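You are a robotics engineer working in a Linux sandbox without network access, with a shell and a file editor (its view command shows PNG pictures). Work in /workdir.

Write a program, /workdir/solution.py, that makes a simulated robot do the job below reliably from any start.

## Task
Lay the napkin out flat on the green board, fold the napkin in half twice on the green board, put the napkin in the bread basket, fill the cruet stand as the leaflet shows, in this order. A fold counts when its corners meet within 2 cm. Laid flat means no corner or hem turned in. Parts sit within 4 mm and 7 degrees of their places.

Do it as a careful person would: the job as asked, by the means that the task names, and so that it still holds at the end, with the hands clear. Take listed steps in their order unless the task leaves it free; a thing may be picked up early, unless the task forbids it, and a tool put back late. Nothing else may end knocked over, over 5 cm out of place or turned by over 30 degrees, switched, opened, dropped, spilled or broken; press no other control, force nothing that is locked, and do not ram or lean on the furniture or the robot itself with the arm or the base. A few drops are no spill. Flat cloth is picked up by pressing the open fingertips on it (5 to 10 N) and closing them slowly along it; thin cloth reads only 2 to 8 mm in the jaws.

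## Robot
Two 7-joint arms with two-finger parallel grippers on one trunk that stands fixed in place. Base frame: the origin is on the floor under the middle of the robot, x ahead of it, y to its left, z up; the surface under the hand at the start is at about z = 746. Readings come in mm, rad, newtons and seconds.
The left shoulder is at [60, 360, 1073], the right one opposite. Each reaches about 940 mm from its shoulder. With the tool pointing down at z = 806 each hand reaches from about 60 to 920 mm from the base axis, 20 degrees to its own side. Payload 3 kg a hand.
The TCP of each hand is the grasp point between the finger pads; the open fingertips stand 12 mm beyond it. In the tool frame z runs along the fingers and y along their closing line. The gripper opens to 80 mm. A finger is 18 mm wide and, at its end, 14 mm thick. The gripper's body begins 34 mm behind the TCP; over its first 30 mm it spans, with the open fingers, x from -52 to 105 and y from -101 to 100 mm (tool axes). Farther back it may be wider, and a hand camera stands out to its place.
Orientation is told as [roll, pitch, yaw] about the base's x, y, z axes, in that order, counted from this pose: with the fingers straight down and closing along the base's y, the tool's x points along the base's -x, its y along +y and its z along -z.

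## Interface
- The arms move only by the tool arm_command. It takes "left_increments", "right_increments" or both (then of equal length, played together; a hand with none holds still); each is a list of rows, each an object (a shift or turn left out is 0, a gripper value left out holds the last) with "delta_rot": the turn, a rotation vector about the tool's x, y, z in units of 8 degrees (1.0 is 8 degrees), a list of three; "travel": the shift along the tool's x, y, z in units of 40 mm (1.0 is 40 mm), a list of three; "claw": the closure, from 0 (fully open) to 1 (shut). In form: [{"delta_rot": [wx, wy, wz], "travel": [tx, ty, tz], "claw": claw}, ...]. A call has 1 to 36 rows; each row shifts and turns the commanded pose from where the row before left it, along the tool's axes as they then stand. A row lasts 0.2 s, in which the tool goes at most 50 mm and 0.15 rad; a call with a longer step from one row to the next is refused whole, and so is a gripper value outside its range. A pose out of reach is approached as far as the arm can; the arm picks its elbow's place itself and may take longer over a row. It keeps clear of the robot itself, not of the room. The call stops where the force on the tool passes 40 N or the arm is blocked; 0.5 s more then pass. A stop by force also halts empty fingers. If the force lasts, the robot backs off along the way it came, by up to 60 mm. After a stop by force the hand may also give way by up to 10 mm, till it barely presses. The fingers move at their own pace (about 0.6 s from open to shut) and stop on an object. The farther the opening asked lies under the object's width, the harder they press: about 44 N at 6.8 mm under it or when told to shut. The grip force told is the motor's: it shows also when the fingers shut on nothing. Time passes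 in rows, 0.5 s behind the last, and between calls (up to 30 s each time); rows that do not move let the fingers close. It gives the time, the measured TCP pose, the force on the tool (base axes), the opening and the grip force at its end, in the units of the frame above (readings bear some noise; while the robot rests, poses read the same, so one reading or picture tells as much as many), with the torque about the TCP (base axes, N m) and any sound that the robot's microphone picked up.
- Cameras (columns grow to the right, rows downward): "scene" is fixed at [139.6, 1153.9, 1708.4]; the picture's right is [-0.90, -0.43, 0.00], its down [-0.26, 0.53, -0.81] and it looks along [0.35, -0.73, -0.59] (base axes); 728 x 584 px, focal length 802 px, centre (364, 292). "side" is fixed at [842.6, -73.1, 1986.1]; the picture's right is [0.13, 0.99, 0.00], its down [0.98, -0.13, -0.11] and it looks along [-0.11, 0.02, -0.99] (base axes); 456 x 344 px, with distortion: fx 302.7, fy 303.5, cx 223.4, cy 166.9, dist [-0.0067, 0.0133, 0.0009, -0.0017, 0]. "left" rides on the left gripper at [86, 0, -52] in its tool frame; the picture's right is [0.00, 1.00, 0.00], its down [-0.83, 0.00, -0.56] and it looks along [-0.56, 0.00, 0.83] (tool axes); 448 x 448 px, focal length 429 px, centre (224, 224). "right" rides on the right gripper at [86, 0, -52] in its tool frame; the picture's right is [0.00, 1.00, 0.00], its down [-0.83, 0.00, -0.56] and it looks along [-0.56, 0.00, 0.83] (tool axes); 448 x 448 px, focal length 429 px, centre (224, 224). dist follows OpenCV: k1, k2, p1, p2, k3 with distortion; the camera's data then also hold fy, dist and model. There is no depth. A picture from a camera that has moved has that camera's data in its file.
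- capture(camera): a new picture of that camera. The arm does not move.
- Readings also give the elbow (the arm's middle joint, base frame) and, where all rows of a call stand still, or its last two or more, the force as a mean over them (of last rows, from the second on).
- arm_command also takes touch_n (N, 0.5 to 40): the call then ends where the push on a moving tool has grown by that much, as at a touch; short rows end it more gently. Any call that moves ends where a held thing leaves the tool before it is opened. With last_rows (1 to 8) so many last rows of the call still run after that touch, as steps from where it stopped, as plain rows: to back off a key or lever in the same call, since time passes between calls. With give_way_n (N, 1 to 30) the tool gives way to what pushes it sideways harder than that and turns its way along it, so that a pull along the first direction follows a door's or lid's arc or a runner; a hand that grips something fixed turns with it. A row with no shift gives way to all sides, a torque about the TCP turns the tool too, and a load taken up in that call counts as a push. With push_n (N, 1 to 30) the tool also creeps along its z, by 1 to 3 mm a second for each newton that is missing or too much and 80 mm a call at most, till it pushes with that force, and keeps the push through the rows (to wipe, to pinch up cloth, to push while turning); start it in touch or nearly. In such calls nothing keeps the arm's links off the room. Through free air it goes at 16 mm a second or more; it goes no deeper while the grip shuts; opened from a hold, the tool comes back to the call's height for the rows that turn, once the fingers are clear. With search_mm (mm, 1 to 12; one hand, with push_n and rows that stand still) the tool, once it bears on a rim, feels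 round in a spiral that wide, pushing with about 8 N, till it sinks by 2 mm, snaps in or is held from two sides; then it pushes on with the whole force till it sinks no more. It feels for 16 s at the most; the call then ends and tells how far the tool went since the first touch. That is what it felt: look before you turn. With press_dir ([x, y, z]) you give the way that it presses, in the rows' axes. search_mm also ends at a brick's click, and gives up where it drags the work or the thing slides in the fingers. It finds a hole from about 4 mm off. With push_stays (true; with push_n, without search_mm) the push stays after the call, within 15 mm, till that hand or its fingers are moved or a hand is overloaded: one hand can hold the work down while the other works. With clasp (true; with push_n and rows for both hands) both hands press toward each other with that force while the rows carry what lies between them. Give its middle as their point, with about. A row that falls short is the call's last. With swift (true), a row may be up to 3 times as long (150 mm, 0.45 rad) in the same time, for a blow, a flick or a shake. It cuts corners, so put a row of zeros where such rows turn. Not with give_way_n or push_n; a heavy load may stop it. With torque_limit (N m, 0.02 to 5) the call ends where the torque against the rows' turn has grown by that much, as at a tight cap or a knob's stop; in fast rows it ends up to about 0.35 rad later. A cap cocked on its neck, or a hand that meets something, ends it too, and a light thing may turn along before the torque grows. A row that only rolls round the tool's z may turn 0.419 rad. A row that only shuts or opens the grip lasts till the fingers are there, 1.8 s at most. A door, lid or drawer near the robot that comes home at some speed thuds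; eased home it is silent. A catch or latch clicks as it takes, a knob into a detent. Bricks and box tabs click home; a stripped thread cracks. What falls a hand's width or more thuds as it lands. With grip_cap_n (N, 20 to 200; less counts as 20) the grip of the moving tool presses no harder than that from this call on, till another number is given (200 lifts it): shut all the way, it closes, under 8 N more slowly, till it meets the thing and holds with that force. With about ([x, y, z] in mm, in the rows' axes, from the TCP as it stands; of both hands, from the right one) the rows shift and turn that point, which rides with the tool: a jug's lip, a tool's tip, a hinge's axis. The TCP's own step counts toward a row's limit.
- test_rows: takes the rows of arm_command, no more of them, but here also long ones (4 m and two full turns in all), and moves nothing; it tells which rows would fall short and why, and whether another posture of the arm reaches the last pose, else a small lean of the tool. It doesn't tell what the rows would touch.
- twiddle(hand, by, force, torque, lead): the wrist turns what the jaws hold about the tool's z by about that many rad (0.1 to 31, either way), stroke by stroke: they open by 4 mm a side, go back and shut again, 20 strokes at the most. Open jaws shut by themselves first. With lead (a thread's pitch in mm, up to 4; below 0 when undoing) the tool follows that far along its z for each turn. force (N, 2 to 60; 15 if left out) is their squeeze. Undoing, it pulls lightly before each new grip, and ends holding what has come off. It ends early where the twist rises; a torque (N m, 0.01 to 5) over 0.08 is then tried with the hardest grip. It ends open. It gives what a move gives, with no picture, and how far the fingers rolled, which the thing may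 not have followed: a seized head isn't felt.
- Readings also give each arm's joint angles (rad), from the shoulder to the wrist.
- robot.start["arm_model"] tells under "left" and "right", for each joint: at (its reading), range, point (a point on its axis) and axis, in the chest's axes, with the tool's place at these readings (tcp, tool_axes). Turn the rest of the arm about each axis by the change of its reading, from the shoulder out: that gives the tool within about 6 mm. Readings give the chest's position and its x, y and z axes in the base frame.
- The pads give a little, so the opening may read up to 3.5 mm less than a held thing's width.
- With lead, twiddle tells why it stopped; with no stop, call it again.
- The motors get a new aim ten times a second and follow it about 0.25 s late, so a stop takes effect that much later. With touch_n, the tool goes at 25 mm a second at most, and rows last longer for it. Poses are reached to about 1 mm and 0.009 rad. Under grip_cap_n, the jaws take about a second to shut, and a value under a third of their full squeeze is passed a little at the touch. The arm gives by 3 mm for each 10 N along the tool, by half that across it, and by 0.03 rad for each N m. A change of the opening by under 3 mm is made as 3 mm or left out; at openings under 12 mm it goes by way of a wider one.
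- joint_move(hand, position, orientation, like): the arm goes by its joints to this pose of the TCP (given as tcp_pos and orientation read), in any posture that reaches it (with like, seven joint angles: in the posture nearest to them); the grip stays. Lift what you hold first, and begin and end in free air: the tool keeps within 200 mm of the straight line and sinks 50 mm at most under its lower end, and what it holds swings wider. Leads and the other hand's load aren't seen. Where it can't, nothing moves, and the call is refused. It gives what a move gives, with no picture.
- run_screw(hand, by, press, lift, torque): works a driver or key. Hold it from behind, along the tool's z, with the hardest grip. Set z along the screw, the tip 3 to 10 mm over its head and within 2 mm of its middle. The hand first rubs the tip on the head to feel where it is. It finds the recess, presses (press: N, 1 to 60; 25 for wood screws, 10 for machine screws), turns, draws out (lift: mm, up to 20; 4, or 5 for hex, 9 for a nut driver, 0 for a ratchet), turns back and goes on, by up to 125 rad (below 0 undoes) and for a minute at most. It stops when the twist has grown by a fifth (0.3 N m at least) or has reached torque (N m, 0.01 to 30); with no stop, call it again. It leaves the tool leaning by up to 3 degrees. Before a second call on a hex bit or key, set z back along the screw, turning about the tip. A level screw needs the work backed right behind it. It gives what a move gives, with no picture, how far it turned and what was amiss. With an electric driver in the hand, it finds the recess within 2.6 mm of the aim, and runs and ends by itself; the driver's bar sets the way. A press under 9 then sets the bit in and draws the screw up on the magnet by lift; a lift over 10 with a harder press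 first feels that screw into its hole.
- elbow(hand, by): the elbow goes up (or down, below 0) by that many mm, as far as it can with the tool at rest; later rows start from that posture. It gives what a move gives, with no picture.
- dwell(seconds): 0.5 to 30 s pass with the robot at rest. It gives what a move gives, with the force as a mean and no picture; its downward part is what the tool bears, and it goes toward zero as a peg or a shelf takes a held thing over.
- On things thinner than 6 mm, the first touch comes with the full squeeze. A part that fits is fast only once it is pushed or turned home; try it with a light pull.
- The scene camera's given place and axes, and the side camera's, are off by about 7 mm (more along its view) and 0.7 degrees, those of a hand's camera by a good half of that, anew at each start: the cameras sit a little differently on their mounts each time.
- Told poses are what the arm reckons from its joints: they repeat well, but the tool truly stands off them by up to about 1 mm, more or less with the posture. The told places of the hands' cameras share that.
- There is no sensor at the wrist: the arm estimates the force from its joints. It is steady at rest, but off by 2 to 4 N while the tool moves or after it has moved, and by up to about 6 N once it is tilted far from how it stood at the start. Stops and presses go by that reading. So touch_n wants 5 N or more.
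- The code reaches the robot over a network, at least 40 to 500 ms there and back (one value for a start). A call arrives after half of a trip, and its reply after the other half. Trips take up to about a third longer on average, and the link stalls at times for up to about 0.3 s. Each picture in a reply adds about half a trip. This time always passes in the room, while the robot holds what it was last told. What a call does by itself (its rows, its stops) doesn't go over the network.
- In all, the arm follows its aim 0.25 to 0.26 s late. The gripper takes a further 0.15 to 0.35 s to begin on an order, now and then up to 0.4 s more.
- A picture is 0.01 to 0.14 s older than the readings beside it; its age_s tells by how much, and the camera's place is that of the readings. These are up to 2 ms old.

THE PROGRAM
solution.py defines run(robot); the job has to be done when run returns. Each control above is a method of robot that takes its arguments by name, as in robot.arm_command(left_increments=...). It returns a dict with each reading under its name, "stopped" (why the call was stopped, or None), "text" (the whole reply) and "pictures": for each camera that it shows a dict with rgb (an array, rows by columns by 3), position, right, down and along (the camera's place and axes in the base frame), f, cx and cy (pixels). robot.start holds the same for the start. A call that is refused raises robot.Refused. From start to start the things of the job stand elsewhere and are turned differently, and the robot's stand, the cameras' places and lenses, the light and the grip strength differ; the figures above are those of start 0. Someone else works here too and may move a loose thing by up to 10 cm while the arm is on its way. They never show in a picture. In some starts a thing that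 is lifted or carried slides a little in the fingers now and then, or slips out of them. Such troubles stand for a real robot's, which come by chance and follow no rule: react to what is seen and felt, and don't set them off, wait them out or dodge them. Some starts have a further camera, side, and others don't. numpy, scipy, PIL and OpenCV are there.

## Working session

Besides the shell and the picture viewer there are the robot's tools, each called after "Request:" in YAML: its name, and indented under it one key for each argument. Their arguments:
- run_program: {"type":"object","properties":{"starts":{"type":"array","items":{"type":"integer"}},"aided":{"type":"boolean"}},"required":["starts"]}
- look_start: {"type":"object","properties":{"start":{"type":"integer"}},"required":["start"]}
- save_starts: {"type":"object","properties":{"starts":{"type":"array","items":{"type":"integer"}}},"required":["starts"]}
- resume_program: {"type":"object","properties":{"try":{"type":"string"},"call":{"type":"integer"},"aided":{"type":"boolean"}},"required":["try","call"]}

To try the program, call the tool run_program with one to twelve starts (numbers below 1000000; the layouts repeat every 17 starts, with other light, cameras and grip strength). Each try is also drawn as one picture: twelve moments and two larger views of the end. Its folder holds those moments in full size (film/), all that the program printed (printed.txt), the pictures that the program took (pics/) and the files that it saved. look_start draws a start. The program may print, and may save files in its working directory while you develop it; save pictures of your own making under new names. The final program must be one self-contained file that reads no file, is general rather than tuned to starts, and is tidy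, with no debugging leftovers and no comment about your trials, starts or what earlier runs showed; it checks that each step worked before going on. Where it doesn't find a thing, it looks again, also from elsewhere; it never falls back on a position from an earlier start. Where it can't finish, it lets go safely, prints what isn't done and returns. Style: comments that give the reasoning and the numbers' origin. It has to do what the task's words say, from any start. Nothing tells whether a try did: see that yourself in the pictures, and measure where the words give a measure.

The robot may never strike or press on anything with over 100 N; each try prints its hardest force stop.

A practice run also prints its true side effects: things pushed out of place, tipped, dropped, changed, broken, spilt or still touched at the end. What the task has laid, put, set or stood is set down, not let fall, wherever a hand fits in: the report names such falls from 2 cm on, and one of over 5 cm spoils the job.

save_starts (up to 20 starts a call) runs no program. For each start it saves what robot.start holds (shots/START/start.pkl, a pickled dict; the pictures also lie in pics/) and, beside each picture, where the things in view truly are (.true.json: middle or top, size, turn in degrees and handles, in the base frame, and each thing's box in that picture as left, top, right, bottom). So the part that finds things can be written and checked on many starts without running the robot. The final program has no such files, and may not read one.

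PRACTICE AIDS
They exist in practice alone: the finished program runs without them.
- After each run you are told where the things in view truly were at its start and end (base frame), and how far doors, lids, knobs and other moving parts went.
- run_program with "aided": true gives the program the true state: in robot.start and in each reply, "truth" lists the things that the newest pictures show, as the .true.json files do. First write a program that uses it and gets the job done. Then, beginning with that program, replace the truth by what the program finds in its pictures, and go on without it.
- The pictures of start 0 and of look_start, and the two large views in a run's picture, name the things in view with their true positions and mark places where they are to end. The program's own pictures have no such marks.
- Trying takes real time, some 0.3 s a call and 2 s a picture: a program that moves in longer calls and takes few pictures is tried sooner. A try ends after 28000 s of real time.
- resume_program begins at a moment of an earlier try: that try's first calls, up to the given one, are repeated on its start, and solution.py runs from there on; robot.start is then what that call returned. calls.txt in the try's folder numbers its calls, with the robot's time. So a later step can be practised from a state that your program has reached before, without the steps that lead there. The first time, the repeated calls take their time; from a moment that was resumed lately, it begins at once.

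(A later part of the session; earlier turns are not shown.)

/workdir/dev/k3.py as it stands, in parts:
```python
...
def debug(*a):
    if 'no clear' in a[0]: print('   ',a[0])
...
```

```bash
cd /workdir; cat src/h_spread.py
```

```text
# ----------------------------------------------------------------------------- laying the napkin flat

HEM_HANG, CORNER_HANG = 290.0, 398.0        # how far the napkin hangs down at least, when held at a hem and at a corner
LEVEL = 82.0                                # the lean of a hand that takes the hanging cloth from the side
# The way of the hands as they lay the cloth, as distance from its end and height. The lower hem touches the board
# while they already move along it, and is dragged for 4 cm, so that it is drawn out and not tucked under.
LAYING = ((385, 390), (365, 335), (350, 310), (295, 273), (95, 73), (32, 12), (0, 0))
ROUNDS = 30
CURLED, TURNED_IN = 11.0, 15.0      # how far a corner's outline stays back: up to 10 mm when flat, 17 mm and more when tucked


class Spreader(Cloth):
    """Hung from any point, the napkin's lowest tip is a corner. Hung from a corner and from a point of a far hem,
    it can be laid down with one whole hem free. Hung from that hem and laid down again, it lies flat."""

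    def __init__(self, worker):
        super().__init__(worker)
        self.backgrounds = {}

    def at_posts(self, holder):
        """One hand above the station, and the other one's camera looking up at it from the side."""
        taker = other_hand(holder)
        return {holder: pose(STATION, HANG_Z, -150 * OUTWARD[holder]),
                taker: camera_pose(on_level(STATION, 1020), 345, -90 * OUTWARD[taker], 104)}

    def sight(self, taker, yaw):
        view = self.worker.picture(taker)
        debug("   true", yaw, ROBOT[0].n, (truth(ROBOT[0].last, "napkin") or {}).get("own_corners"))
        return view, hanging_outline(view, self.backgrounds[taker]), yaw

    def scan(self, holder):
        """Turn the hanging cloth before the other hand's camera. Returns its shape, or None."""
        worker, taker, posts, sights = self.worker, other_hand(holder), self.at_posts(holder), []
        if worker.go({taker: posts[taker]}, 80) or not self.carry([{holder: posts[holder]}], 30):
            debug("scan no way")
            return None
        view, outline, _ = self.sight(taker, 0)
        if not outline.any() and worker.width(holder) < 1.2:
            return None
        # A short hang is let down till its tip is before the camera.
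        lowest = at_station(view)[outline, 2].min(initial=1130)
        for yaw in np.linspace(-150, -10, 6) * OUTWARD[holder]:
            if not self.carry([{holder: pose(STATION, HANG_Z - max(0, lowest - 985), yaw)}], 25):
                return None
            worker.wait(0.5)
            sights.append(self.sight(taker, yaw))
        drape = Drape(sights)
        return drape if len(drape.points) > 1000 else None

    def catch(self, holder, drape, lowest, above):
        """Turn the cloth's lowest tip, or else a high and narrow fold, toward the other hand, and close that on it."""
        worker, taker, plans = self.worker, other_hand(holder), []
        for way in range(0, 360, 10):
            point, thick = drape.bite(way, lowest, above)
            for swing in (0, 20, -20):
                approach = swing - 90 * OUTWARD[taker]
                yaw = wrap(approach - way + 80 * OUTWARD[holder]) - 80 * OUTWARD[holder]
                if abs(yaw + 80 * OUTWARD[holder]) < 125:
                    plans.append((thick + abs(swing) / 4 - 1.8 * point[2] * (not lowest), yaw, approach, point, thick))
        _, yaw, approach, point, thick = min(plans, key=lambda plan: plan[0])
        if not self.carry([{holder: pose(STATION, worker.aim[holder][2], yaw)}], 25):
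            return False
        worker.wait(1.0)
        lag = drape.lag(*self.sight(taker, yaw))
        target = drape.turned(point, yaw + lag)
        p = pose(target, target[2], approach, heading(approach) * LEVEL)
        debug("catch", lowest, "hang", worker.aim[holder][2] - drape.tip()[2], "yaw", yaw, approach, lag, target, thick)
        if worker.move({taker: backed(p, 70)}, opening=80) or worker.move({taker: p}, 15):
            return False
        worker.grip([taker], [60, 40, 20, 0, 0, 0], grip_cap_n=20)
        debug("  width", worker.width(taker))
        if 0.5 < worker.width(taker) < 25:
            worker.held.add(taker)
            return True
        worker.move({taker: backed(p, 120)}, 20, 80)
        return False

    def swing(self, holder, angles, abreast):
        """Stations that raise the taker and bring the holder round it to its own side, by angles from straight above.

        For the hands to end abreast, the taker makes room and comes upright on the way."""
        worker, taker, side = self.worker, other_hand(holder), OUTWARD[holder]
        high, low = worker.aim[holder], worker.aim[taker]
        length, stations = norm(high[:3] - low[:3]) - 22, []
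        for angle in angles:
            up, out = heading(angle) * length
            part = angle / angles[-1]
            xy = low[:2] + (STATION - (0, side * length / 2 * abreast) - low[:2]) * part
            yaw = low[3] + (90 * side - low[3]) * part
            p = pose(xy, min(HANG_Z - max(up, 0), low[2] + (HANG_Z - low[2]) * angle / 80), yaw, heading(yaw) * LEVEL * (min(1, 2.5 * (1 - part)) if abreast else 1))
            stations.append({taker: p, holder: pose(xy + (0, side * out), p[2] + up, high[3] - (90 * side + high[3]) * part * abreast)})
        return stations

    def open_in_air(self, napkin, by_hem):
        """Hang the cloth up by a hem and its lowest tip, or else hand it over till it hangs from a corner, and take a
        fold of a far hem. Then lay it down with both hands."""
        worker, holder = self.worker, "right"
        by_hem = self.pinch(napkin, by_hem)
        lifted = raised(worker.aim[holder], 330)
        lifted[0] = max(lifted[0], 440)     # higher up the hand must keep this far from its shoulder
        if not worker.held or not self.play([{holder: reaching(holder, lifted)}, {holder: pose(STATION, HANG_Z, 150)}], 40):
            return
        self.place = STATION
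        for turns_left in range(4, -1, -1):
            drape = self.scan(holder)
            hang = worker.aim[holder][2] - drape.tip()[2] if drape else 0
            if hang < 130:
                return
            # Folded cloth ends in several tips; taken by less, the lowest one may come alone.
            if not self.catch(holder, drape, hang < CORNER_HANG, 22 if turns_left > 2 else 12):
                continue
            by_hem &= HEM_HANG < hang < CORNER_HANG
            if by_hem or hang >= CORNER_HANG or not turns_left:
                span = norm(worker.aim["left"][:3] - worker.aim["right"][:3]) - 8
                # A line from a hem to a far corner is 30 degrees off square to that hem; held so, the cloth hangs flat.
                if self.play(self.swing(holder, (20, 45, 68, 90, 120)[:4 + by_hem], True)):
                    self.lay(span * math.cos(math.radians(30 * by_hem)), -1, span / 2 * by_hem)
                return
            self.play(self.swing(holder, (20, 45, 70, 95, 125), False))
            if len(worker.held) < 2:
                return
            worker.grip([holder], [20, 40, 60, 80])
            worker.held.remove(holder)
            holder = other_hand(holder)

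    def lay(self, span, cloth_side, lower=0.0):
        """Draw the hanging cloth down over the board, so that it lies beyond the hands (1) or before them (-1).

        A right hand that is `lower` comes down sooner and stays there."""
        worker, way, short = self.worker, heading(self.board.yaw) * cloth_side, {"left": 0.0, "right": lower}
        # The left hand keeps off the bottles, the right one off the basket.
        for u in range(122, 60, -10) if cloth_side < 0 else [-168]:
            ends = {h: self.board.world((u, min(-20, 92 - span / 2) + OUTWARD[h] * span / 2)) for h in HANDS}
            # At the end the fingers lean toward the cloth, so that it leaves them flat.
            stations = [{h: reaching(h, pose(ends[h] + way * max(far, short[h]), BOARD_Z + 28 + max(high - short[h], 0), worker.aim[h][3],
                                             way * 20 * (high - short[h] < 70 or high < 100))) for h in HANDS} for far, high in LAYING]
            if worker.clearance(stations[-1]["right"], 50, [worker.basket]) > 10:
                break
        self.place = (ends["left"] + ends["right"]) / 2 + way * 150
        debug("lay", span, cloth_side, stations[-1])
        if self.play(stations[:1]):
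            worker.wait(0.7)
            if self.play(stations[1:], 22):
                self.release()

    def slide_hem(self, napkin, hem, turn, goal):
        """Bring a hem's middle to a goal and turn it, with the hands on the cloth behind it."""
        facing = self.board.yaw - turn
        return self.slide(self.pairs(napkin, hem + heading(facing) * 95, facing), hem, goal, turn)

    def free_hem(self, napkin):
        """The edge that is most likely a whole hem, as its length and two points near its ends; or None."""
        def worth(turn):
            left, right = napkin.edge(self.board.yaw + turn)
            points = np.array([napkin.nearest(point) for point in np.linspace(left, right, 9)[2:-2]])
            return norm(left - right) + 70 * napkin.like_hem(points, np.tile(unit(left - right), (5, 1))).mean() - abs(turn) / 4
        left, right = napkin.edge(self.board.yaw + max(range(-110, 111, 2), key=worth))
        inset = unit(right - left) * 32
        spots = napkin.nearest(left + inset), napkin.nearest(right - inset)
        return (norm(right - left), *spots) if norm(spots[0] - spots[1]) > 185 else None

    def lay_again(self, napkin, left, right, cloth_side):
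        """Take an edge at two points, let the cloth hang from it and lay it down anew. False if it had to be moved first."""
        span, turn = norm(left - right), wrap(self.board.yaw + 90 - bearing(left - right))
        v = min(90 - span / 2, max(-self.board.centre[1], -90))
        if abs(turn) > 45 or not self.slide_hem(napkin, (left + right) / 2, turn, self.on_edge(-OVERHANG - 1, v)):
            self.centre(napkin, self.board.world((-25, -30)), turn)
            return False
        if holds := self.scoop({h: v + OUTWARD[h] * span / 2 for h in HANDS}, heading(self.board.yaw), 17):
            lift = self.at_edge(holds, (10, 50, 20, 0), (70, 180, 15, 0))
            if self.carry([{h: lift[h][i] for h in HANDS} for i in range(2)], 20):
                self.lay(span - 3, cloth_side)
        return True

    def learn_backgrounds(self):
        for holder in HANDS:
            taker = other_hand(holder)
            if taker not in self.backgrounds:
                posts = self.at_posts(holder)
                if self.worker.go({taker: posts[taker]}, 80) or self.worker.go({holder: posts[holder]}):
                    raise GiveUp("the hands do not get to where the napkin is to hang")
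                self.backgrounds[taker] = self.worker.picture(taker)

    def lay_flat(self, folded):
        """Open the napkin, turn curled corners out and see that all of it lies on the board.

        A pinch would take both layers of a `folded` one at its hem."""
        board, smoothed, side = self.board, 0, 0
        hung, patience = 2 * folded, 0
        self.learn_backgrounds()
        for _ in range(ROUNDS):
            napkin = self.see()
            spread, middle, goal = napkin.area / SIDE ** 2, napkin.box.centre, board.world((-10, -20))
            debug("t", self.worker.now["time"], "area", spread, (napkin.sides(), napkin.dents()) if spread > 0.8 else "")
            if napkin.lies_open():
                dents = napkin.dents()[0]
                if (not board.covers(napkin.quad, 2).all() or board.local(middle)[1] > 5) and norm(goal - middle) > 12:
                    self.centre(napkin, goal, board.yaw - napkin.box.yaw)
                    continue
                if dents.max() > (CURLED, TURNED_IN, math.inf)[smoothed]:
                    for corner in napkin.quad[dents > CURLED]:
                        self.smooth(napkin.nearest(corner), unit(corner - middle))
                    smoothed += 1
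                    continue
                if dents.max() < TURNED_IN and board.covers(napkin.quad, 8).all():
                    return napkin
            # Cloth that shows little more than half of its area lies double; it is given one turn, straight from the air.
            smoothed, least = 0, 0.47 if side == 0 and hung > 2 * folded else 0.58
            hem = self.free_hem(napkin) if spread > least and patience < (7 if spread > 0.87 else 4) else None
            debug("hem", hem, side, patience)
            if hem is None:
                self.open_in_air(napkin, hung % 3 < 2)
                hung, patience, side = hung + 1, 0, 0
            elif self.overhang(napkin.outline).max() > 3:
                self.centre(napkin, middle + heading(board.yaw) * 60, 0)
                patience += 0.5
            else:
                # An edge that is not a whole hem, or has been tried, goes to the far side, which brings the other one near.
                wish = 1 if hem[0] > SIDE - 25 and side != 1 else -1
                laid = self.lay_again(napkin, *hem[1:], wish)
                side, patience = (wish, patience + 1) if laid else (side, patience + 0.75)
        raise GiveUp("the napkin does not lie flat")
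```

```bash
cd /workdir; cat src/h_then_fold.py; cat dev/sum.py dev/log.sh dev/show.sh dev/exp.sh
```

```text
# ----------------------------------------------------------------------------- folding and serving

EVEN = 0.9              # the checks of one wavy layer stretch by up to 0.6, those under a flap's edge by 3 and more
ATTEMPTS = 12


def is_folded(napkin, before):
    """Whether the outline is half of the one before, which is given by its left, near, right and far side.

    A layer that misses by 17 mm along the fold's way makes the outline longer by half of that, and wider by all of it if across."""
    sides, (corners, along) = napkin.sides(), napkin.dents()
    longer, wider = sides[::2] - before[::2] / 2, sides[1::2] - before[1::2].max()
    if np.abs(longer).max() < 40:
        debug("folded?", longer, wider, corners, along, napkin.unevenness())
    return (along < 12 and corners.max() < 20 and np.abs(longer).max() < 8.5 and np.abs(wider).max() < 15 and
            napkin.unevenness() < EVEN)


def lies_as(napkin, before):
    """Whether the cloth has kept its shape, but for what droops over the table's edge."""
    return 0.93 < napkin.area / before.area < 1.04 and napkin.dents()[1] < 12


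def unbent(quad, lengths):
    """The quad with its near corners where they would lie if they did not droop, given its left and right side."""
    far_left, near_left, near_right, far_right = quad
    return np.array([far_left, far_left + unit(near_left - far_left) * lengths[0],
                     far_right + unit(near_right - far_right) * lengths[1], far_right])


def reach_beyond(napkin, corner, way, outward):
    """How far the cloth reaches beyond a far corner's expected place, along the fold's way and outward."""
    def reach(start, along, lines):
        points = start + np.arange(-30, 22)[:, None, None] * along + lines
        seen = napkin.plan.at(napkin.plan.seen, points).min(0) > 0.5
        return np.percentile(napkin.plan.at(napkin.mask, points).sum(0)[seen], 30) - 30 if seen.any() else 0.0
    ahead = reach(corner, way, np.arange(-30, -11, 3)[:, None] * outward)
    return np.array([ahead, reach(corner + way * ahead, outward, np.arange(-22, -7, 3)[:, None] * way)])


def reach_of(napkin, corner, way):
    """How far the outline passes a corner along a way."""
    ahead, aside = ((napkin.outline - corner) @ rotation(bearing(way))).T
    return ahead[np.abs(aside) < 30].max(initial=0)


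class Folder(Spreader):
    """Each fold takes the near edge at the table's front, with all of its layers, and lays it on the far one."""

    def fold_over(self, napkin, near, far, layers):
        """Take the overhanging hem close to its corners and lay it on the far one. Corners are given by hand."""
        worker = self.worker
        way, width = unit(sum(far[h] - near[h] for h in HANDS)), norm(near["left"] - near["right"])
        # On the strip the hands need all the room there is; its left side is the open one, where the layers may not be flush.
        inset = dict(zip(HANDS, (38, 38) if layers == 1 else (18, 12)))
        starts, ends = ({h: line[h] + (line[other_hand(h)] - line[h]) * inset[h] / width for h in HANDS} for line in (near, far))
        holds = self.scoop({h: self.board.local(xy)[1] for h, xy in starts.items()}, way, 2.1 + 0.75 * layers, layers == 2)
        if holds is None:
            return
        # What lies in the jaws reaches beyond the fingertips' place once it is let go.
        tails, wider = {h: self.overhang(xy) - 1 for h, xy in starts.items()}, 6 * (layers - 1)

        def arc(hand, angle, slack, tilt):
            """On a bow round the fold line, a little inside the cloth's length so that the lower half stays put."""
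            half = (ends[hand] - starts[hand]) / 2
            along, high = heading(angle) * (norm(half) - tails[hand] - 6) * (1 - slack)
            return holds[hand].at(starts[hand] + half + unit(half) * (6 - along), BOARD_Z + 10 + high, tilt, 0, wider * min(angle / 85, 1))
        bow = [{h: arc(h, *station) for h in HANDS} for station in
               ((15, 0, 22), (35, 0.03, 20), (60, 0.05, 14), (85, 0.07, 6), (110, 0.12, 0), (135, 0.14, -5), (155, 0.1, -10))]
        self.place = np.mean([ends[h] * 0.6 + starts[h] * 0.4 for h in HANDS], 0)
        if not self.carry(bow, 18):
            # Laid back the way it came, the cloth is likely to be ready for another try.
            passed = np.argmin([norm((station["right"] - worker.aim["right"])[:3]) for station in bow])
            worker.move({h: [station[h] for station in bow[:passed][::-1]] + path for h, path in self.at_edge(holds, (0, 14, 20, 0)).items()}, 18)
            return self.leave_edge(holds)
        # From here each camera sees a far corner. What the closing jaws have drawn in is missing there and is added to the tail.
        across = rotation(90) @ way
        moved = {h: reach_beyond(Napkin(worker.picture(h), self.board), far[h], way, across * OUTWARD[h]) -
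                 reach_beyond(napkin, far[h], way, across * OUTWARD[h]) for h in HANDS}
        aside = np.clip((moved["left"][1] - moved["right"][1]) / 3, -8, 8) * across
        goals = {h: ends[h] + aside + way * (np.clip(1.5 * moved[h][0], -24, 6) - tails[h] - (4, 14)[layers - 1]) for h in HANDS}
        debug("moved", moved, tails, far)
        debug("  true", truly())
        if self.carry([{h: holds[h].at(goals[h], BOARD_Z + 14, -10, 0, wider) for h in HANDS}], 8) or worker.held:
            worker.move({h: holds[h].at(goals[h], BOARD_Z + 15, -1, 36, wider) for h in HANDS}, 5, [0, 36])
            worker.grip(HANDS, [36] * 2)
            worker.held.clear()
            # A hem that still leans on the near finger would rise with it. So that one draws back, then strokes the hem over.
            # It goes no farther, or it would draw the top layer along by that hem.
            debug("  opened", truly())
            stroke = ((-12, 16), (-12, 26), (9, 11 + 3 * layers))
            worker.move({h: [holds[h].at(goals[h] + way * ahead, BOARD_Z + high, 2, 36, wider) for ahead, high in stroke] for h in HANDS}, 6)
            if layers == 2:
                # On the open side the top layer may have stayed back in a wave, which is brushed out toward the hem.
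                debug("  stroked", truly())
                brush = ((5, 30), (-45, 28), (-38, 10), (10, 9))
                worker.move({"left": [holds["left"].at(goals["left"] + way * ahead, BOARD_Z + high, 10, 36, wider) for ahead, high in brush]}, 8)
        worker.move(self.apart({h: raised(worker.aim[h], 50) for h in HANDS}), 20)

    def fold(self, whole, layers):
        """Fold the flat napkin, or the strip that comes of it, in half. Returns the result, or None if it must be laid flat anew."""
        def ordered(napkin):
            # The strip's open side is the long one that faces away from the robot; it is turned to the left.
            longest = np.argsort(napkin.sides())[2:] if layers == 2 else [0]
            first = max(longest, key=lambda i: (napkin.quad[i] + napkin.quad[i - 3]) @ heading(self.board.yaw + 45))
            return np.roll(napkin.quad, -first, 0), np.roll(napkin.sides(), -first)

        # The left hand's camera must keep off the bottles; the narrow strip is best taken midway between the shoulders.
        v, leeway = (-37, 10) if layers == 1 else (np.clip(-self.board.centre[1], -95, 25), 15)
        # One layer droops more than two, which may not be flush besides.
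        overhang = OVERHANG + (-2, 3)[layers - 1]
        napkin, (_, sides), failures, failed = whole, ordered(whole), 0, False
        for _ in range(14):
            far_left, near_left, near_right, far_right = quad = unbent(ordered(napkin)[0], sides[::2])
            hem, middle = (near_left + near_right) / 2, quad.mean(0)
            turn = wrap(self.board.yaw + 90 - bearing(near_left - near_right))
            debug("hem", self.overhang([near_left, near_right]), self.board.local(hem), turn)
            if not failed and np.abs(self.overhang([near_left, near_right]) - overhang).max() < 4 and abs(self.board.local(hem)[1] - v) < leeway:
                far = {"left": far_left, "right": far_right}
                self.fold_over(napkin, {"left": near_left, "right": near_right}, far, layers)
                failures, failed = failures + 1, True
            elif failed and layers == 1 and failures % 2 == 0:
                # After two misses, another hem is brought to the front.
                self.centre(napkin, self.board.world((-10, -20)), turn + 90)
                return None
            else:
                if layers == 1:
                    choices = self.pairs(napkin, hem + heading(self.board.yaw - turn) * 95, self.board.yaw - turn)
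                else:
                    choices = [{h: middle + unit(middle - hem) * (ahead - 207 * (h == "left")) for h in HANDS} for ahead in (125, 107, 95)]
                # A hem that has been let fall hangs straight down; drawn back onto the table, it straightens.
                goal, failed = self.on_edge(15 if failed else -overhang - 1, v), False
                if not (self.slide(choices, middle, goal + rotation(turn) @ (middle - hem), turn) or
                        self.centre(napkin, self.board.world((-35, -35)), turn / 4)):
                    return None
            napkin = self.see()
            if failed and is_folded(napkin, sides):
                # The first fold leaves the lower half where it was, so a top half that hides its corners has gone too far.
                beyond = [reach_of(napkin, corner, heading(self.board.yaw)) for corner in far.values()]
                debug("beyond", beyond)
                return napkin if layers == 2 or max(beyond) < 17 else None
            if not lies_as(napkin, whole):
                return None
        return None

    def lower_into_basket(self, length, reach):
        """The packet hangs `length` below the fingertips; laid along a diagonal, its tip lies `reach` beyond the middle."""
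        worker, basket, plans = self.worker, self.worker.basket, []
        stations = ((reach - 55, length + 55, 35), (reach - 35, length - 5, 35), (reach - 60, length - 30, 35),
                    (reach - 0.55 * length, 0.62 * length, 30), (reach - 0.85 * length, 0.27 * length, 18), (reach - length + 3, 16, 10))
        # The floor is 57 mm wider than the packet; where the reach is short, it lies toward the near side.
        for quarter, nearer in itertools.product(range(-2, 2), (0, 9, 18, 27, 40)):
            way, yaw = heading(basket.yaw + 45 + 90 * quarter), basket.yaw + 135 + 90 * quarter
            middle, floor = basket.centre + nearer * unit(SHOULDER["right"][:2] - basket.centre), BASKET_Z + nearer / 3
            leans = [reaching("right", by_tip(middle + way * far, floor + high, yaw, way * tilt, way, 0))[4:] for far, high, tilt in stations]
            path = [by_tip(middle + way * far, floor + high, yaw, lean, way, 0) for (far, high, _), lean in zip(stations, leans)]
            path.append(by_tip(middle + way * (reach - length - 10), floor + 16, yaw, leans[-1] - way * 2, way, 34))
            if reach_left("right", np.array(path)).min() > 6 and worker.clearance(np.array(path), 0).min() > 4:
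                plans.append((sum(map(norm, leans)) + abs(yaw - 90) / 10 + 10 * nearer, path))
        debug("basket plans", [plan[0] for plan in plans])
        if not plans:
            raise GiveUp("the hand does not reach into the bread basket")
        over, *down, opened_up = min(plans, key=lambda plan: plan[0])[1]
        if self.play([{"right": over}], 25) and self.play([{"right": p} for p in down], 13):
            worker.move({"right": opened_up}, 4, [0, 34])
            worker.grip(["right"], [34] * 3)
            worker.held.clear()
            worker.move({"right": reaching("right", raised(worker.aim["right"], 70))}, 15)
        self.place = worker.aim["right"][:2]

    def serve(self, folded):
        """Take the packet by the corner where its four layers end, and lay it in the basket. True once it is seen there."""
        worker, packet, loose = self.worker, folded, heading(self.board.yaw + 45)
        for _ in range(8):
            middle = packet.quad.mean(0)
            tip = max(packet.quad, key=lambda corner: (corner - middle) @ loose)
            turn, reach, loose = wrap(self.board.yaw + 180 - bearing(tip - middle)), norm(tip - middle), -heading(self.board.yaw)
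            if abs(turn) < 7 and abs(self.overhang(tip) - 32) < 6:
                v, length = self.board.local(tip)[1], 2 * reach - self.overhang(tip) + 4
                if holds := self.scoop({"right": v}, heading(self.board.yaw), 8):
                    lift = ((5, 44, 15), (50, 134, 10), (110, length + 55, 10))
                    if self.carry([{"right": holds["right"].at(self.on_edge(u, v), BOARD_Z + high, tilt)} for u, high, tilt in lift], 20):
                        self.lower_into_basket(length, reach + 9)
            else:
                if not self.slide([{"right": middle}], middle, self.on_edge(reach - 32, -60), turn * 1.02):
                    return False
                worker.locate_basket()
            packet = self.see()
            worker.basket = find_basket(packet.plan.view) or worker.basket
            debug("in basket", worker.basket.local(packet.quad.mean(0)), packet.sides(), packet.unevenness())
            if worker.basket.covers(packet.outline, -4).all():
                return np.abs(packet.sides() - SIDE / 2).max() < 22 and packet.unevenness() < EVEN
            if not lies_as(packet, folded):
                return False
        return False

    def fold_and_serve(self):
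        """Whatever slips or misses its mark, the napkin is laid flat again and the steps are made anew."""
        try:
            for attempt in range(ATTEMPTS):
                strip = self.fold(self.lay_flat(attempt > 0), 1)
                packet = strip and self.fold(strip, 2)
                if packet and self.serve(packet):
                    return
            raise GiveUp("the napkin does not lie folded in the basket")
        finally:
            self.let_go()
import sys,glob,re
for d in sorted(glob.glob('runs/%s_*'%sys.argv[1])):
    out=[]
    for l in open(d+'/debug.txt'):
        w=l.split()
        if not w: continue
        if w[0]=='t':
            m=re.match(r't (\S+) area (\S+)',l); out.append('%s:a%s'%(m[1],m[2][1:] if m[2][0]=='0' else m[2]))
        elif w[0]=='pinch': out.append('P'+('' if float(w[-1])>0.5 else 'x'))
        elif w[0]=='catch': out.append('c' if w[1]=='True' else 'C')
        elif w[0]=='width' and float(w[1])<=0.5: out[-1]+='x'
        elif w[0]=='lay': out.append('L%s/%s'%(w[1],w[2]))
        elif w[0]=='smooth': out.append('sm')
        elif w[0]=='slide': out.append('s')
        elif w[0]=='scoop': out.append('SC'+('' if w[1]=='None' else '!'))
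        elif w[0]=='moved': out.append('FOLD')
        elif w[0]=='play': out.append('<play!>')
        elif w[0]=='!!': out.append('!!')
        elif w[0] in('SERVED','FILLED','GIVEUP'): out.append(' '.join(w[:2]))
        elif w[0]=='in' and w[1]=='basket': out.append('see')
        elif w[0]=='basket' and w[1]=='plans': out.append('BASKET')
    print(d[5:],' '.join(out)); print()
#!/bin/bash
cd /workdir; for d in runs/$1*; do echo "== $d"; grep -v "snap\|^basket\|^play stopped in row .* the force on the tool ch" $d/debug.txt | sed -E 's/ -?0\.00 -?0\.00\]/]/g; s/ None\]/]/g; s/the force on the tool passed its limit at/FORCE/; s/^(span [0-9]+ \S+).*/\1/' | awk '/^span/{s=s" "$2"/"$3;next}{if(s)print "span"s;s="";print}' | cut -c1-${2:-150}; done
#!/bin/bash
# dev/show.sh run cols size [glob]
cd /workdir; python3 - "$@" <<'P'
import sys,glob,cv2; sys.path.insert(0,'dev'); from tile import tile
run,cols,size,*g=sys.argv[1:]; fs=[f for d in sorted(glob.glob(f'runs/{run}*')) for p in (g or ['n*.png']) for f in sorted(glob.glob(d+'/'+p))]
cv2.imwrite('view/a.png',tile([cv2.imread(f) for f in fs],int(cols),int(size),[f.split('start')[1][:-4] for f in fs]))
P
#!/bin/bash
# usage: dev/exp.sh file.py  -> solution.py = sources + debug helpers + experiment
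cd /workdir; cat src/[a-y]_*.py dev/dbg.py "$@" > solution.py; python3 -m py_compile solution.py
```

```bash
cd /workdir; for s in 92 87; do echo == $s; sed -n '/FILLED/,$p' runs/102_start$s/debug.txt | grep -v "snap\|   true" | cut -c1-200 | sed -n '/a*rea 0.99\|area 1.0/,$p' | head -50; done
```

```text
== 92
t 564 area 1.00 [[337 332 334 333] [[1.81 4.4 0.58 4.9] 1.81]]
hem [-71 -69] [-174 -29.7] 0.48
slide [688 -47] [602 -52] 0.48 [[616 73] [614 -156]]
hem [16.7 12.6] [-259 -38] -0.71
scoop None [1.80 0.00] [0.00 4.9] [[-0.79 2.44 -1.03 -0.24] [-0.65 2.71 -0.11 -0.31]]
hem [16.9 12.2] [-259 -37] -0.80
slide [604 -51] [633 -53] -0.80 [[530 68] [533 -162]]
hem [10.6 -5.3] [-247 -37] -2.72
slide [616 -52] [602 -60] -2.72 [[538 72] [549 -158]]
hem [6.7 6.9] [-251 -38] 0.04
slide [611 -58] [602 -58] 0.04 [[539 66] [539 -164]]
hem [5.9 13.0] [-254 -37] 1.23
slide [609 -59] [602 -56] 1.23 [[539 65] [534 -165]]
hem [7.2 17.8] [-257 -36] 1.82
slide [606 -57] [602 -53] 1.82 [[537 65] [529 -165]]
hem [13.1 20.5] [-261 -36] 1.29
slide [601 -56] [602 -53] 1.29 [[532 66] [526 -164]]
hem [14.7 20.4] [-262 -37] 0.97
slide [601 -55] [602 -52] 0.97 [[531 66] [527 -164]]
hem [14.1 20.5] [-262 -36] 1.10
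slide [601 -55] [602 -52] 1.10 [[531 66] [526 -164]]
hem [14.9 19.6] [-261 -37] 0.81
slide [601 -55] [602 -52] 0.81 [[531 65] [527 -165]]
hem [14.8 20.1] [-262 -37] 0.92
slide [601 -55] [602 -52] 0.92 [[530 66] [526 -164]]
hem [14.1 20.4] [-261 -37] 1.07
slide [601 -55] [602 -52] 1.07 [[531 65] [526 -165]]
hem [15.5 20.2] [-262 -36] 0.80
slide [600 -54] [602 -53] 0.80 [[529 67] [526 -163]]
t 842 area 0.99 [[337 334 327 331] [[1.94 8.0 1.96 6.8] 2.87]]
slide [598 -55] [685 -31] 1.85 [[666 -36]]
t 862 area 1.01 [[337 332 335 334] [[1.60 4.0 0.54 5.7] 2.04]]
hem [-59 -74] [-178 -26.9] -2.73
slide [685 -35] [603 -53] -2.73 [[606 81] [617 -149]]
GIVEUP Late()
== 87
t 666 area 0.99 [[332 326 336 329] [[0.75 1.19 3.6 2.18] 1.69]]
hem [-68 -61] [-178 -42] 1.35
slide [632 -102] [552 -93] 1.35 [[564 10.3] [558 -220]]
hem [13.5 14.1] [-257 -38] 0.12
scoop None [0.00 0.00] [0.00 9.5] [[-0.12 2.37 -1.56 0.21] [-1.00 2.84 -0.60 -0.42]]
hem [13.1 13.7] [-256 -39] 0.10
slide [554 -95] [583 -93] 0.10 [[483 15.7] [482 -214]]
hem [-12.5 -4.2] [-235 -34] 1.44
slide [576 -94] [552 -93] 1.44 [[507 18.1] [501 -212]]
hem [11.9 9.4] [-254 -38] -0.43
slide [557 -93] [552 -93] -0.43 [[485 17.4] [486 -213]]
hem [14.7 12.9] [-257 -37] -0.31
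scoop None [1.80 0.00] [0.00 9.6] [[-0.49 2.39 -1.38 0.04] [-0.97 2.84 -0.53 -0.42]]
hem [14.7 12.8] [-257 -36] -0.32
slide [555 -91] [634 -80] 90 [[645 -25.5] [579 -209]]
t 830 area 0.99 [[328 326 337 333] [[4.4 0.72 2.46 4.0] 4.2]]
hem [-73 -49] [-182 -5.9] 4.2
slide [627 -77] [551 -96] 4.2 [[515 34] [596 -181]]
hem [8.1 14.6] [-254 -35] 1.13
slide [555 -95] [551 -94] 1.13 [[487 17.8] [482 -212]]
hem [14.5 14.9] [-258 -37] 0.08
scoop None [1.80 2.10] [0.00 9.3] [[-0.73 2.49 -0.82 -0.13] [-0.08 2.62 -2.02 0.29]]
GIVEUP Late()
```

```bash
cd /workdir; for s in 86 89 91 96 98 100; do echo == $s; sed -n '/FILLED/,$p' runs/102_start$s/debug.txt | grep  "^moved\|^  true\|opened\|stroked\|beyond\|folded\|in basket\|!!" | cut -c1-220 ; done; grep -h '!!' -B2 -A2 runs/102_start{89,96,87,86}/debug.txt | cut -c1-220
```

```text
== 86
  !! 159 row 16 (right hand): the force on the tool passed its limit at 40 N  [] sw [1 -1]
moved {left:[-0.34 -1.23] right:[-0.07 1.57]} {left:13.9 right:12.7} {left:[670 115] right:[674 -215]}
  true [[633 109 827] [633 -213 828] [675 -220 748] [668 114 747]]
  opened [[671 112 747] [675 -216 749] [675 -221 747] [669 114 747]]
folded? [1.65 1.91] [-0.57 -4.3] [3.3 3.4 4.9 0.92] 1.79 0.12
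beyond [6.8 4.4]
== 89
== 91
moved {left:[0.14 -4.0] right:[-1.25 -0.54]} {left:13.1 right:12.8} {left:[720 81] right:[723 -257]}
  true [[723 71 757] [721 -254 747] [685 -258 820] [683 75 825]]
  opened [[729 74 747] [722 -254 747] [722 -259 747] [728 75 748]]
folded? [1.41 3.3] [1.05 -3.6] [2.57 3.3 2.66 2.60] 1.13 0.15
beyond [10.7 2.08]
moved {left:[-0.97 -7.0] right:[-2.10 7.0]} {left:18.8 right:17.4} {left:[717 61] right:[724 -111]}
  true [[673 59 823] [708 51 747] [712 52 747] [675 56 829]]
  opened [[698 60 752] [697 52 747] [701 52 748] [715 55 749]]
  stroked [[698 60 752] [697 52 747] [701 52 748] [715 55 749]]
folded? [3.5 4.9] [0.80 1.98] [2.44 2.41 0.81 7.0] 1.26 0.13
beyond [0.74 2.00]
in basket [-344 353] [177 172 175 173] 0.15
in basket [-1.36 -8.5] [172 150 178 171] 0.24
== 96
moved {left:[0.93 0.11] right:[0.61 -1.61]} {left:12.0 right:13.0} {left:[672 175] right:[674 -158]}
  true [[637 -158 818] [669 -159 747] [673 174 747] [630 171 827]]
  opened [[677 -156 747] [668 -159 747] [674 174 747] [675 175 751]]
folded? [1.17 -5.9] [2.13 1.19] [0.32 4.6 2.38 4.6] 1.73 0.18
beyond [3.8 4.5]
  !! 366 row 5 (right hand): the held thing left the tool [] sw [16 12]
== 98
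moved {left:[-0.89 -1.10] right:[-0.39 1.66]} {left:11.7 right:13.6} {left:[672 217] right:[672 -110]}
  true [[633 -110 820] [635 218 822] [673 215 747] [667 -114 747]]
  opened [[672 -111 751] [674 218 748] [673 215 747] [667 -114 747]]
folded? [-1.75 1.09] [3.3 -1.67] [1.01 0.63 3.6 0.61] 1.35 0.14
beyond [1.62 2.81]
  !! 385 row 6 (left hand): the held thing left the tool [] sw [9 11]
== 100
moved {left:[1.55 -6.7] right:[1.03 -0.04]} {left:14.2 right:13.5} {left:[672 116] right:[670 -214]}
  true [[631 117 815] [639 -213 806] [672 -215 747] [666 107 760]]
  opened [[670 112 759] [666 -218 748] [671 -216 747] [668 114 752]]
folded? [-1.80 0.55] [2.94 -0.85] [1.11 1.86 2.70 1.82] 1.45 0.23
beyond [2.65 0.00]
moved {left:[0.56 1.42] right:[0.72 -1.89]} {left:17.2 right:20.0} {left:[664 85] right:[664 -84]}
  true [[624 83 824] [665 81 748] [663 86 747] [623 81 822]]
  opened [[667 82 748] [664 82 747] [662 87 747] [657 82 749]]
  stroked [[667 82 748] [664 82 747] [662 87 747] [657 82 749]]
folded? [7.1 -1.01] [2.67 1.36] [5.2 0.78 3.5 0.37] 1.22 0.26
beyond [4.6 3.2]
in basket [-479 219] [167 162 173 173] 0.19
in basket [-2.78 -8.1] [164 162 162 159] 0.19
hover oil cruet 0.81 [-0.00 -0.10]
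grip None 20.6 [-0.51 0.20 -0.10 -0.02 0.16 -0.01]
  !! 83 row 3 (left hand): the held thing left the tool [] sw [0 -2]
carry stopped in row 3 (left hand): the held thing left the tool; the commanded pose is now the measured one 10.6 [438 336 902 -50 0.16 -0.01]
lying? toothpick holder 0.30
--
hover oil cruet 0.81 [-0.50 -0.10]
grip None 20.4 [0.61 0.37 0.20 -0.08 -0.16 0.01]
  !! 107 row 1 (left hand): the held thing left the tool [] sw [-1 -2]
carry stopped in row 1 (left hand): the held thing left the tool; the commanded pose is now the measured one 0.00 [440 333 905 -51 -0.16 0.02]
lying? toothpick holder 0.30
--
hover pepper shaker 0.62 [5.8 2.95]
grip None 32 [0.09 -1.41 0.40 -0.40 -0.06 -0.04]
  !! 154 row 5 (left hand): the held thing left the tool [] sw [0 12]
carry stopped in row 5 (left hand): the held thing left the tool; the commanded pose is now the measured one 0.00 [509 315 871 -74 -1.82 3.9]
lying? pepper shaker 1.06
--
hem [19.7 23.2] [-265 -36] 1.19
scoop None [2.50 2.20] [-4.0 -4.0] [[0.58 2.62 -2.19 0.84] [0.43 2.61 -2.21 0.77]]
  !! 366 row 5 (right hand): the held thing left the tool [] sw [16 12]
GIVEUP Late()
--
t 370 area 0.38 
hem None 0 0
  !! 163 row 13 (right hand): the held thing left the tool [] sw [-4 4]
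pinch [472 -469 754 15.5 0.00 0.00] [20.5] 2.10
   true 0 169 [[532 -3.0 1001] [494 59 1040] [570 -6.0 1194] [564 -28.0 1146]]
--
t 422 area 0.36 
hem None 0 0
  !! 159 row 16 (right hand): the force on the tool passed its limit at 40 N  [] sw [1 -1]
pinch [402 -371 754 3.7 0.00 0.00] [18.0] 2.30
   true 0 165 [[574 -27.0 1017] [491 8.0 997] [536 30 1155] [584 5.0 1197]]
```

```bash
cd /workdir; cat > dev/k6.py <<'E'
import glob,re,sys
for d in sorted(glob.glob('runs/09[5-9]_*')+glob.glob('runs/1[0-9][0-9]_*')):
    try: L=open(d+'/debug.txt').read().split('\n')
    except: continue
    for i,l in enumerate(L):
        if l.startswith('scoop'):
            j=i-1
            while L[j].startswith(('snap',' ')): j-=1
            if L[j].startswith('hem [') and re.match(r'hem \[\S+ \S+\] \[',L[j]):
                m=re.match(r'scoop (.*?) \[(\S+) (\S+)\] \[(\S+) (\S+)\]',l)
                if m and m[4]!='-4.0' and float(m[4])>-3.9 : print(d[5:],L[j][3:40],'|',m[1][:20],m[2],m[3],'aside',m[4],m[5], l[l.rfind('['):], 'MISS' if min(float(m[2]),float(m[3]))<.5 else '')
E
python dev/k6.py
```

```text
099_start68  [19.7 20.2] [-263 -37] 0.08 | None 1.80 1.80 aside 0.00 0.00 [-0.47 2.76 0.15 -0.37]] 
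099_start69  [19.2 19.5] [-264 -38] 0.06 | None 1.70 1.70 aside 0.00 2.24 [0.01 2.66 -2.25 0.27]] 
099_start70  [19.3 19.3] [-264 -36] -0.01 | None 2.20 1.70 aside 0.00 0.00 [0.27 2.60 -2.37 0.27]] 
099_start72  [20.8 21.2] [-265 -38] 0.07 | None 0.00 2.10 aside 0.00 20.0 [0.33 2.85 -1.66 0.58]] MISS
099_start72  [22.4 21.2] [-265 -37] -0.20 | None 0.00 1.70 aside 0.00 20.0 [-0.11 2.85 -1.66 0.48]] MISS
099_start73  [21.3 19.4] [-265 -38] -0.33 | None 0.00 2.00 aside 0.00 10.0 [-0.01 2.74 -2.02 0.35]] MISS
099_start73  [19.0 20.5] [-264 -37] 0.26 | None 12.5 2.00 aside 0.00 9.8 [-0.37 2.71 -2.06 0.25]] 
099_start78  [18.6 20.4] [-262 -37] 0.30 | None 1.80 1.80 aside 0.19 20.0 [-0.24 2.86 -1.37 0.46]] 
099_start80  [19.4 21.1] [-264 -38] 0.30 | None 1.80 1.80 aside 5.4 4.5 [-0.70 2.64 -1.96 0.07]] 
099_start81  [19.3 21.2] [-264 -37] 0.33 | None 1.80 2.00 aside 3.8 0.00 [-0.64 2.77 0.02 -0.29]] 
099_start84  [20.2 19.6] [-264 -39] -0.11 | None 1.80 1.80 aside 0.00 0.00 [-0.48 2.66 0.24 -0.27]] 
100_start60  [15.2 14.3] [-258 -37] -0.17 | None 1.80 1.80 aside 5.2 3.9 [-1.14 2.81 -1.04 -0.39]] 
100_start68  [14.1 12.6] [-256 -41] -0.27 | None 1.60 1.80 aside 0.00 0.00 [-0.45 2.77 0.14 -0.39]] 
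100_start69  [14.7 13.2] [-258 -38] -0.26 | None 1.70 1.70 aside 0.00 2.83 [-0.00 2.66 -2.18 0.27]] 
100_start73  [14.5 14.6] [-259 -38] 0.00 | None 2.00 2.00 aside 0.00 10.1 [0.03 2.74 -2.05 0.36]] 
100_start75  [15.6 15.4] [-260 -38] -0.05 | None 2.00 2.00 aside 0.00 0.00 [-0.66 2.71 -0.32 -0.40]] 
100_start76  [13.8 15.6] [-259 -36] 0.31 | None 2.00 1.80 aside 0.00 0.00 [0.61 2.52 -2.18 0.36]] 
100_start78  [15.7 13.4] [-257 -38] -0.41 | None 1.80 1.80 aside 0.00 20.0 [0.13 2.85 -1.40 0.55]] 
100_start79  [15.5 13.6] [-258 -39] -0.32 | None 1.60 1.60 aside 0.00 0.00 [-0.58 2.87 0.08 -0.43]] 
100_start80  [13.4 13.0] [-257 -38] -0.07 | None 1.80 1.80 aside 4.9 3.9 [-0.22 2.68 -1.92 0.26]] 
101_start54  [17.9 13.8] [-259 -37] -0.69 | None 1.80 1.90 aside 0.00 0.00 [-0.90 2.57 -0.92 -0.29]] 
101_start60  [14.0 15.1] [-258 -37] 0.19 | None 1.80 1.80 aside 5.1 4.1 [-1.13 2.81 -1.01 -0.39]] 
101_start69  [15.7 14.2] [-259 -38] -0.26 | None 1.70 2.00 aside 0.00 2.98 [-0.21 2.65 -2.22 0.23]] 
101_start70  [14.5 12.7] [-258 -39] -0.31 | the right hand fell  79 80 aside 0.00 0.00 [-0.50 2.82 0.01 -0.59]] 
101_start70  [15.9 15.7] [-260 -37] -0.03 | the right hand fell  79 80 aside 0.00 0.00 [-0.48 2.81 0.02 -0.59]] 
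101_start72  [14.7 15.0] [-258 -38] 0.04 | None 1.70 1.70 aside 0.00 20.0 [0.30 2.86 -1.73 0.56]] 
101_start73  [15.1 14.6] [-259 -38] -0.08 | None 2.00 2.00 aside 0.00 10.0 [0.01 2.74 -2.05 0.36]] 
101_start75  [15.4 12.0] [-258 -40] -0.58 | None 2.00 2.00 aside 0.00 0.00 [0.42 2.46 -2.13 0.29]] 
101_start75  [14.5 15.2] [-260 -37] 0.13 | None 2.00 2.00 aside 0.00 0.00 [0.26 2.44 -2.14 0.24]] 
101_start76  [16.0 13.0] [-259 -37] -0.53 | None 1.60 1.70 aside 0.00 0.00 [0.45 2.50 -2.20 0.29]] 
101_start79  [14.5 14.6] [-258 -37] 0.01 | None 1.90 1.60 aside 0.00 0.00 [-0.61 2.86 0.04 -0.40]] 
101_start80  [18.1 13.7] [-260 -39] -0.77 | None 1.80 1.80 aside 5.0 5.1 [0.05 2.71 -1.89 0.35]] 
101_start81  [15.5 16.0] [-260 -37] 0.10 | None 1.80 1.80 aside 3.2 0.00 [-0.59 2.75 0.18 -0.26]] 
102_start100  [15.3 14.4] [-258 -38] -0.15 | None 1.70 1.70 aside 0.00 4.5 [-0.21 2.65 -2.11 0.24]] 
102_start86  [15.1 13.6] [-258 -38] -0.26 | None 1.70 1.70 aside 0.00 4.7 [-0.84 2.92 -0.23 -0.42]] 
102_start87  [13.5 14.1] [-257 -38] 0.12 | None 0.00 0.00 aside 0.00 9.5 [-1.00 2.84 -0.60 -0.42]] MISS
102_start87  [14.7 12.9] [-257 -37] -0.31 | None 1.80 0.00 aside 0.00 9.6 [-0.97 2.84 -0.53 -0.42]] MISS
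102_start87  [14.5 14.9] [-258 -37] 0.08 | None 1.80 2.10 aside 0.00 9.3 [-0.08 2.62 -2.02 0.29]] 
102_start89  [16.1 12.6] [-260 -37] -0.62 | None 1.80 1.80 aside 0.00 20.0 [-0.12 2.85 -1.64 0.48]] 
102_start91  [14.1 13.8] [-259 -37] -0.06 | None 1.80 1.80 aside 0.00 9.4 [-0.18 2.61 -2.07 0.25]] 
102_start92  [16.7 12.6] [-259 -38] -0.71 | None 1.80 0.00 aside 0.00 4.9 [-0.65 2.71 -0.11 -0.31]] MISS
102_start93  [14.8 14.5] [-259 -38] -0.04 | None 1.60 1.90 aside 0.00 9.4 [-0.98 2.68 -0.80 -0.35]] 
102_start96  [12.9 14.2] [-257 -36] 0.23 | None 1.70 1.70 aside 0.00 0.00 [-0.63 2.86 0.01 -0.40]] 
102_start98  [12.5 14.8] [-258 -37] 0.41 | None 1.70 1.70 aside 5.2 0.00 [-0.53 2.75 0.25 -0.29]] 
```

```bash
cd /workdir; cat dev/dbg.py; grep -n "snap\|scoop\|^hem" runs/102_start87/debug.txt | tail -32 | cut -c1-150;  grep -n "snap\|scoop\|^hem" runs/102_start92/debug.txt | sed -n 8,26p | cut -c1-150
```

```text
import pickle, time, os
def nap(r,tag=''):
    for t in r.get('truth',[]):
        if t['name']=='napkin':
            print('   NAP',tag,np.array(t['own_corners']).astype(int).tolist(),t['lies_open'],t['top_z']); return np.array(t['own_corners'])
def truth(r,name):
    return next((t for t in r.get('truth',[]) if t['name']==name),None)
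class Logged:
    def __init__(s,robot,verbose=True):
        s.r=robot; s.start=robot.start; s.Refused=robot.Refused; s.v=verbose; s.n=0; ARMM.extend([robot.start['arm_model']] if 'arm_model' in robot.start else [])
    def __getattr__(s,name):
        f=getattr(s.r,name)
        def call(**k):
            r=f(**k); s.n+=1; s.last=r
            if name=='arm_command' and s.v:
                hs=[h for h in HANDS if h+'_increments' in k]
                print('  #%d t=%.0f'%(s.n,r['time']),*['%s %s F%s w%.1f'%(h[0],r[h+'_tcp_pos'],r[h+'_ft_force'],r[h+'_grip_width']) for h in hs],{a:b for a,b in k.items() if 'incr' not in a} or '',(r['stopped'] or '')[:110])
            if name=='arm_command' and (r['stopped'] and 'as much as was asked' not in r['stopped'] or 'short' in r['text'] or 'reach' in r['text']):
                debug('  !!',s.n,(r['stopped'] or '').replace('(the readings are from after the stop)','').split(';')[0][11:],[l[:5]+l[l.find('(row'):][:60] for l in r['text'].split('\n') if 'out of reach' in l],'sw',[swivel(r,h) for h in HANDS])
            return r
        return call

def _fmt(x):
    if isinstance(x,dict): return '{'+' '.join('%s:%s'%(k,_fmt(v)) for k,v in x.items())+'}'
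    if isinstance(x,(np.ndarray,list,tuple)): return '['+' '.join(_fmt(v) for v in x)+']'
    if isinstance(x,(float,np.floating)): return ('%.2f'%x if abs(x)<3 else '%.1f'%x if abs(x)<30 else '%.0f'%x)
    return str(x)
LOG=[]
def debug(*a):
    line=' '.join(_fmt(x) for x in a); LOG.append(line)
    with open('debug.txt','a') as f: f.write(line+'\n')
OFFSET=np.zeros(2)
SNAP=[0]; ROBOT=[]
def snap(N,C=None):
    im=np.clip(N.plan.rgb*1.1,0,255).astype(np.uint8).copy(); o=N.plan.origin; I=lambda p:tuple(np.round(p-o).astype(int).tolist())
    if C is None: SNAP[0]+=1
    m=(360,360)
    if N.area:
        cv2.polylines(im,[(N.outline-o).round().astype(np.int32)],True,(0,255,255),1)
        m=np.clip(((N.outline.min(0)+N.outline.max(0))/2-o).astype(int),240,480)
    t=ROBOT and truth(ROBOT[0].last,'napkin')
    if t:
        for k in t['own_corners']: cv2.circle(im,I(N.plan.view.locate(N.plan.view.project(k),747)),5,(0,60,255),2)
        if C is None: debug('  snap',SNAP[0],'#%d'%ROBOT[0].n,t['lies_open'],np.array(t['own_corners']),t['top_z'])
    cv2.imwrite('n%02d.png'%SNAP[0],im[m[1]-240:m[1]+240,m[0]-240:m[0]+240,::-1])

def wrist_of(r,h):
    M=ARMM[0][h]; q=np.array(r[h+'_joint angles'])-M['at']; p=np.array(M['point'][5],float)
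    for j in (3,2,1,0): o=np.array(M['point'][j]); p=o+Rotation.from_rotvec(np.array(M['axis'][j])*q[j]).apply(p-o)
    return p+[0,0,1073.]
ARMM=[]
def swivel(r,h):
    if not ARMM: return 0
    a=unit(wrist_of(r,h)-SHOULDER[h]); e=np.array(r[h+'_elbow'])-SHOULDER[h]; side=unit(np.cross([0,0,1.],a)); up=np.cross(a,side)
    return round(math.degrees(math.atan2(e@side*OUTWARD[h],e@up)))
def truly():
    t=truth(ROBOT[0].capture(camera='scene'),'napkin'); return np.array(t['own_corners']) if t else None
def peek(): ROBOT[0].capture(camera='scene')
47:  snap 1 #159 0.41 [[635 -415 741] [669 -494 741] [517 -598 741] [518 -307 743]] 791
49:hem None 0 0
63:  snap 2 #203 0.34 [[780 54 747] [746 26.0 762] [591 -168 747] [499 -112 749]] 784
65:hem None 0 0
88:  snap 3 #275 0.67 [[542 -1.00 750] [617 -310 741] [707 -267 752] [756 59 747]] 777
90:hem [319 [544 -34] [590 -286]] 0 0
92:scoop None [1.80 1.80] [0.00 9.6] [[-0.72 2.46 -1.00 -0.12] [-0.53 2.57 -2.10 0.13]]
95:  snap 4 #299 0.98 [[472 65 748] [465 -265 747] [798 -266 747] [803 65 747]] 753
97:hem [-68 -61] [-178 -42] 1.35
99:  snap 5 #308 0.98 [[392 71 742] [393 -259 738] [723 -253 747] [721 78 747]] 752
100:hem [13.5 14.1] [-257 -38] 0.12
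101:scoop None [0.00 0.00] [0.00 9.5] [[-0.12 2.37 -1.56 0.21] [-1.00 2.84 -0.60 -0.42]]
102:  snap 6 #321 0.98 [[393 72 742] [394 -260 738] [723 -253 747] [721 78 747]] 753
103:hem [13.1 13.7] [-256 -39] 0.10
105:  snap 7 #329 0.99 [[420 75 743] [416 -259 741] [742 -257 747] [747 74 747]] 755
106:hem [-12.5 -4.2] [-235 -34] 1.44
108:  snap 8 #337 0.98 [[392 72 742] [397 -261 739] [728 -249 747] [723 81 747]] 752
109:hem [11.9 9.4] [-254 -38] -0.43
111:  snap 9 #345 0.99 [[390 73 742] [393 -259 737] [725 -249 747] [720 81 747]] 752
112:hem [14.7 12.9] [-257 -37] -0.31
113:scoop None [1.80 0.00] [0.00 9.6] [[-0.49 2.39 -1.38 0.04] [-0.97 2.84 -0.53 -0.42]]
114:  snap 10 #359 0.98 [[391 72 742] [394 -259 738] [725 -249 747] [720 81 747]] 753
115:hem [14.7 12.8] [-257 -36] -0.32
117:  snap 11 #369 0.98 [[452 -225 750] [784 -251 747] [798 83 747] [476 103 747]] 758
119:hem [-73 -49] [-182 -5.9] 4.2
121:  snap 12 #377 0.98 [[390 -254 741] [723 -258 747] [719 74 747] [388 73 735]] 753
122:hem [8.1 14.6] [-254 -35] 1.13
124:  snap 13 #385 0.98 [[388 -257 740] [722 -256 747] [713 77 747] [384 70 729]] 752
125:hem [14.5 14.9] [-258 -37] 0.08
126:scoop None [1.80 2.10] [0.00 9.3] [[-0.73 2.49 -0.82 -0.13] [-0.08 2.62 -2.02 0.29]]
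72:  snap 4 #234 1.00 [[522 123 747] [517 -204 747] [850 -217 747] [852 112 757]] 757
74:hem [-71 -69] [-174 -29.7] 0.48
76:  snap 5 #243 0.99 [[437 116 737] [437 -213 735] [769 -220 747] [766 110 757]] 757
77:hem [16.7 12.6] [-259 -38] -0.71
78:scoop None [1.80 0.00] [0.00 4.9] [[-0.79 2.44 -1.03 -0.24] [-0.65 2.71 -0.11 -0.31]]
79:  snap 6 #255 0.99 [[439 119 740] [438 -214 737] [769 -220 747] [766 110 757]] 757
80:hem [16.9 12.2] [-259 -37] -0.80
82:  snap 7 #264 0.95 [[471 120 741] [457 -213 741] [787 -219 747] [773 110 757]] 763
83:hem [10.6 -5.3] [-247 -37] -2.72
85:  snap 8 #272 0.98 [[464 119 741] [439 -214 740] [774 -233 746] [775 98 757]] 761
86:hem [6.7 6.9] [-251 -38] 0.04
88:  snap 9 #280 0.98 [[454 118 741] [436 -214 732] [767 -236 745] [776 95 757]] 757
89:hem [5.9 13.0] [-254 -37] 1.23
91:  snap 10 #288 0.99 [[446 118 741] [435 -214 729] [763 -233 746] [774 95 757]] 757
92:hem [7.2 17.8] [-257 -36] 1.82
94:  snap 11 #296 0.99 [[440 117 740] [435 -214 730] [762 -230 747] [770 99 757]] 757
95:hem [13.1 20.5] [-261 -36] 1.29
97:  snap 12 #304 0.99 [[438 117 739] [437 -215 732] [762 -228 747] [768 101 757]] 757
98:hem [14.7 20.4] [-262 -37] 0.97
```

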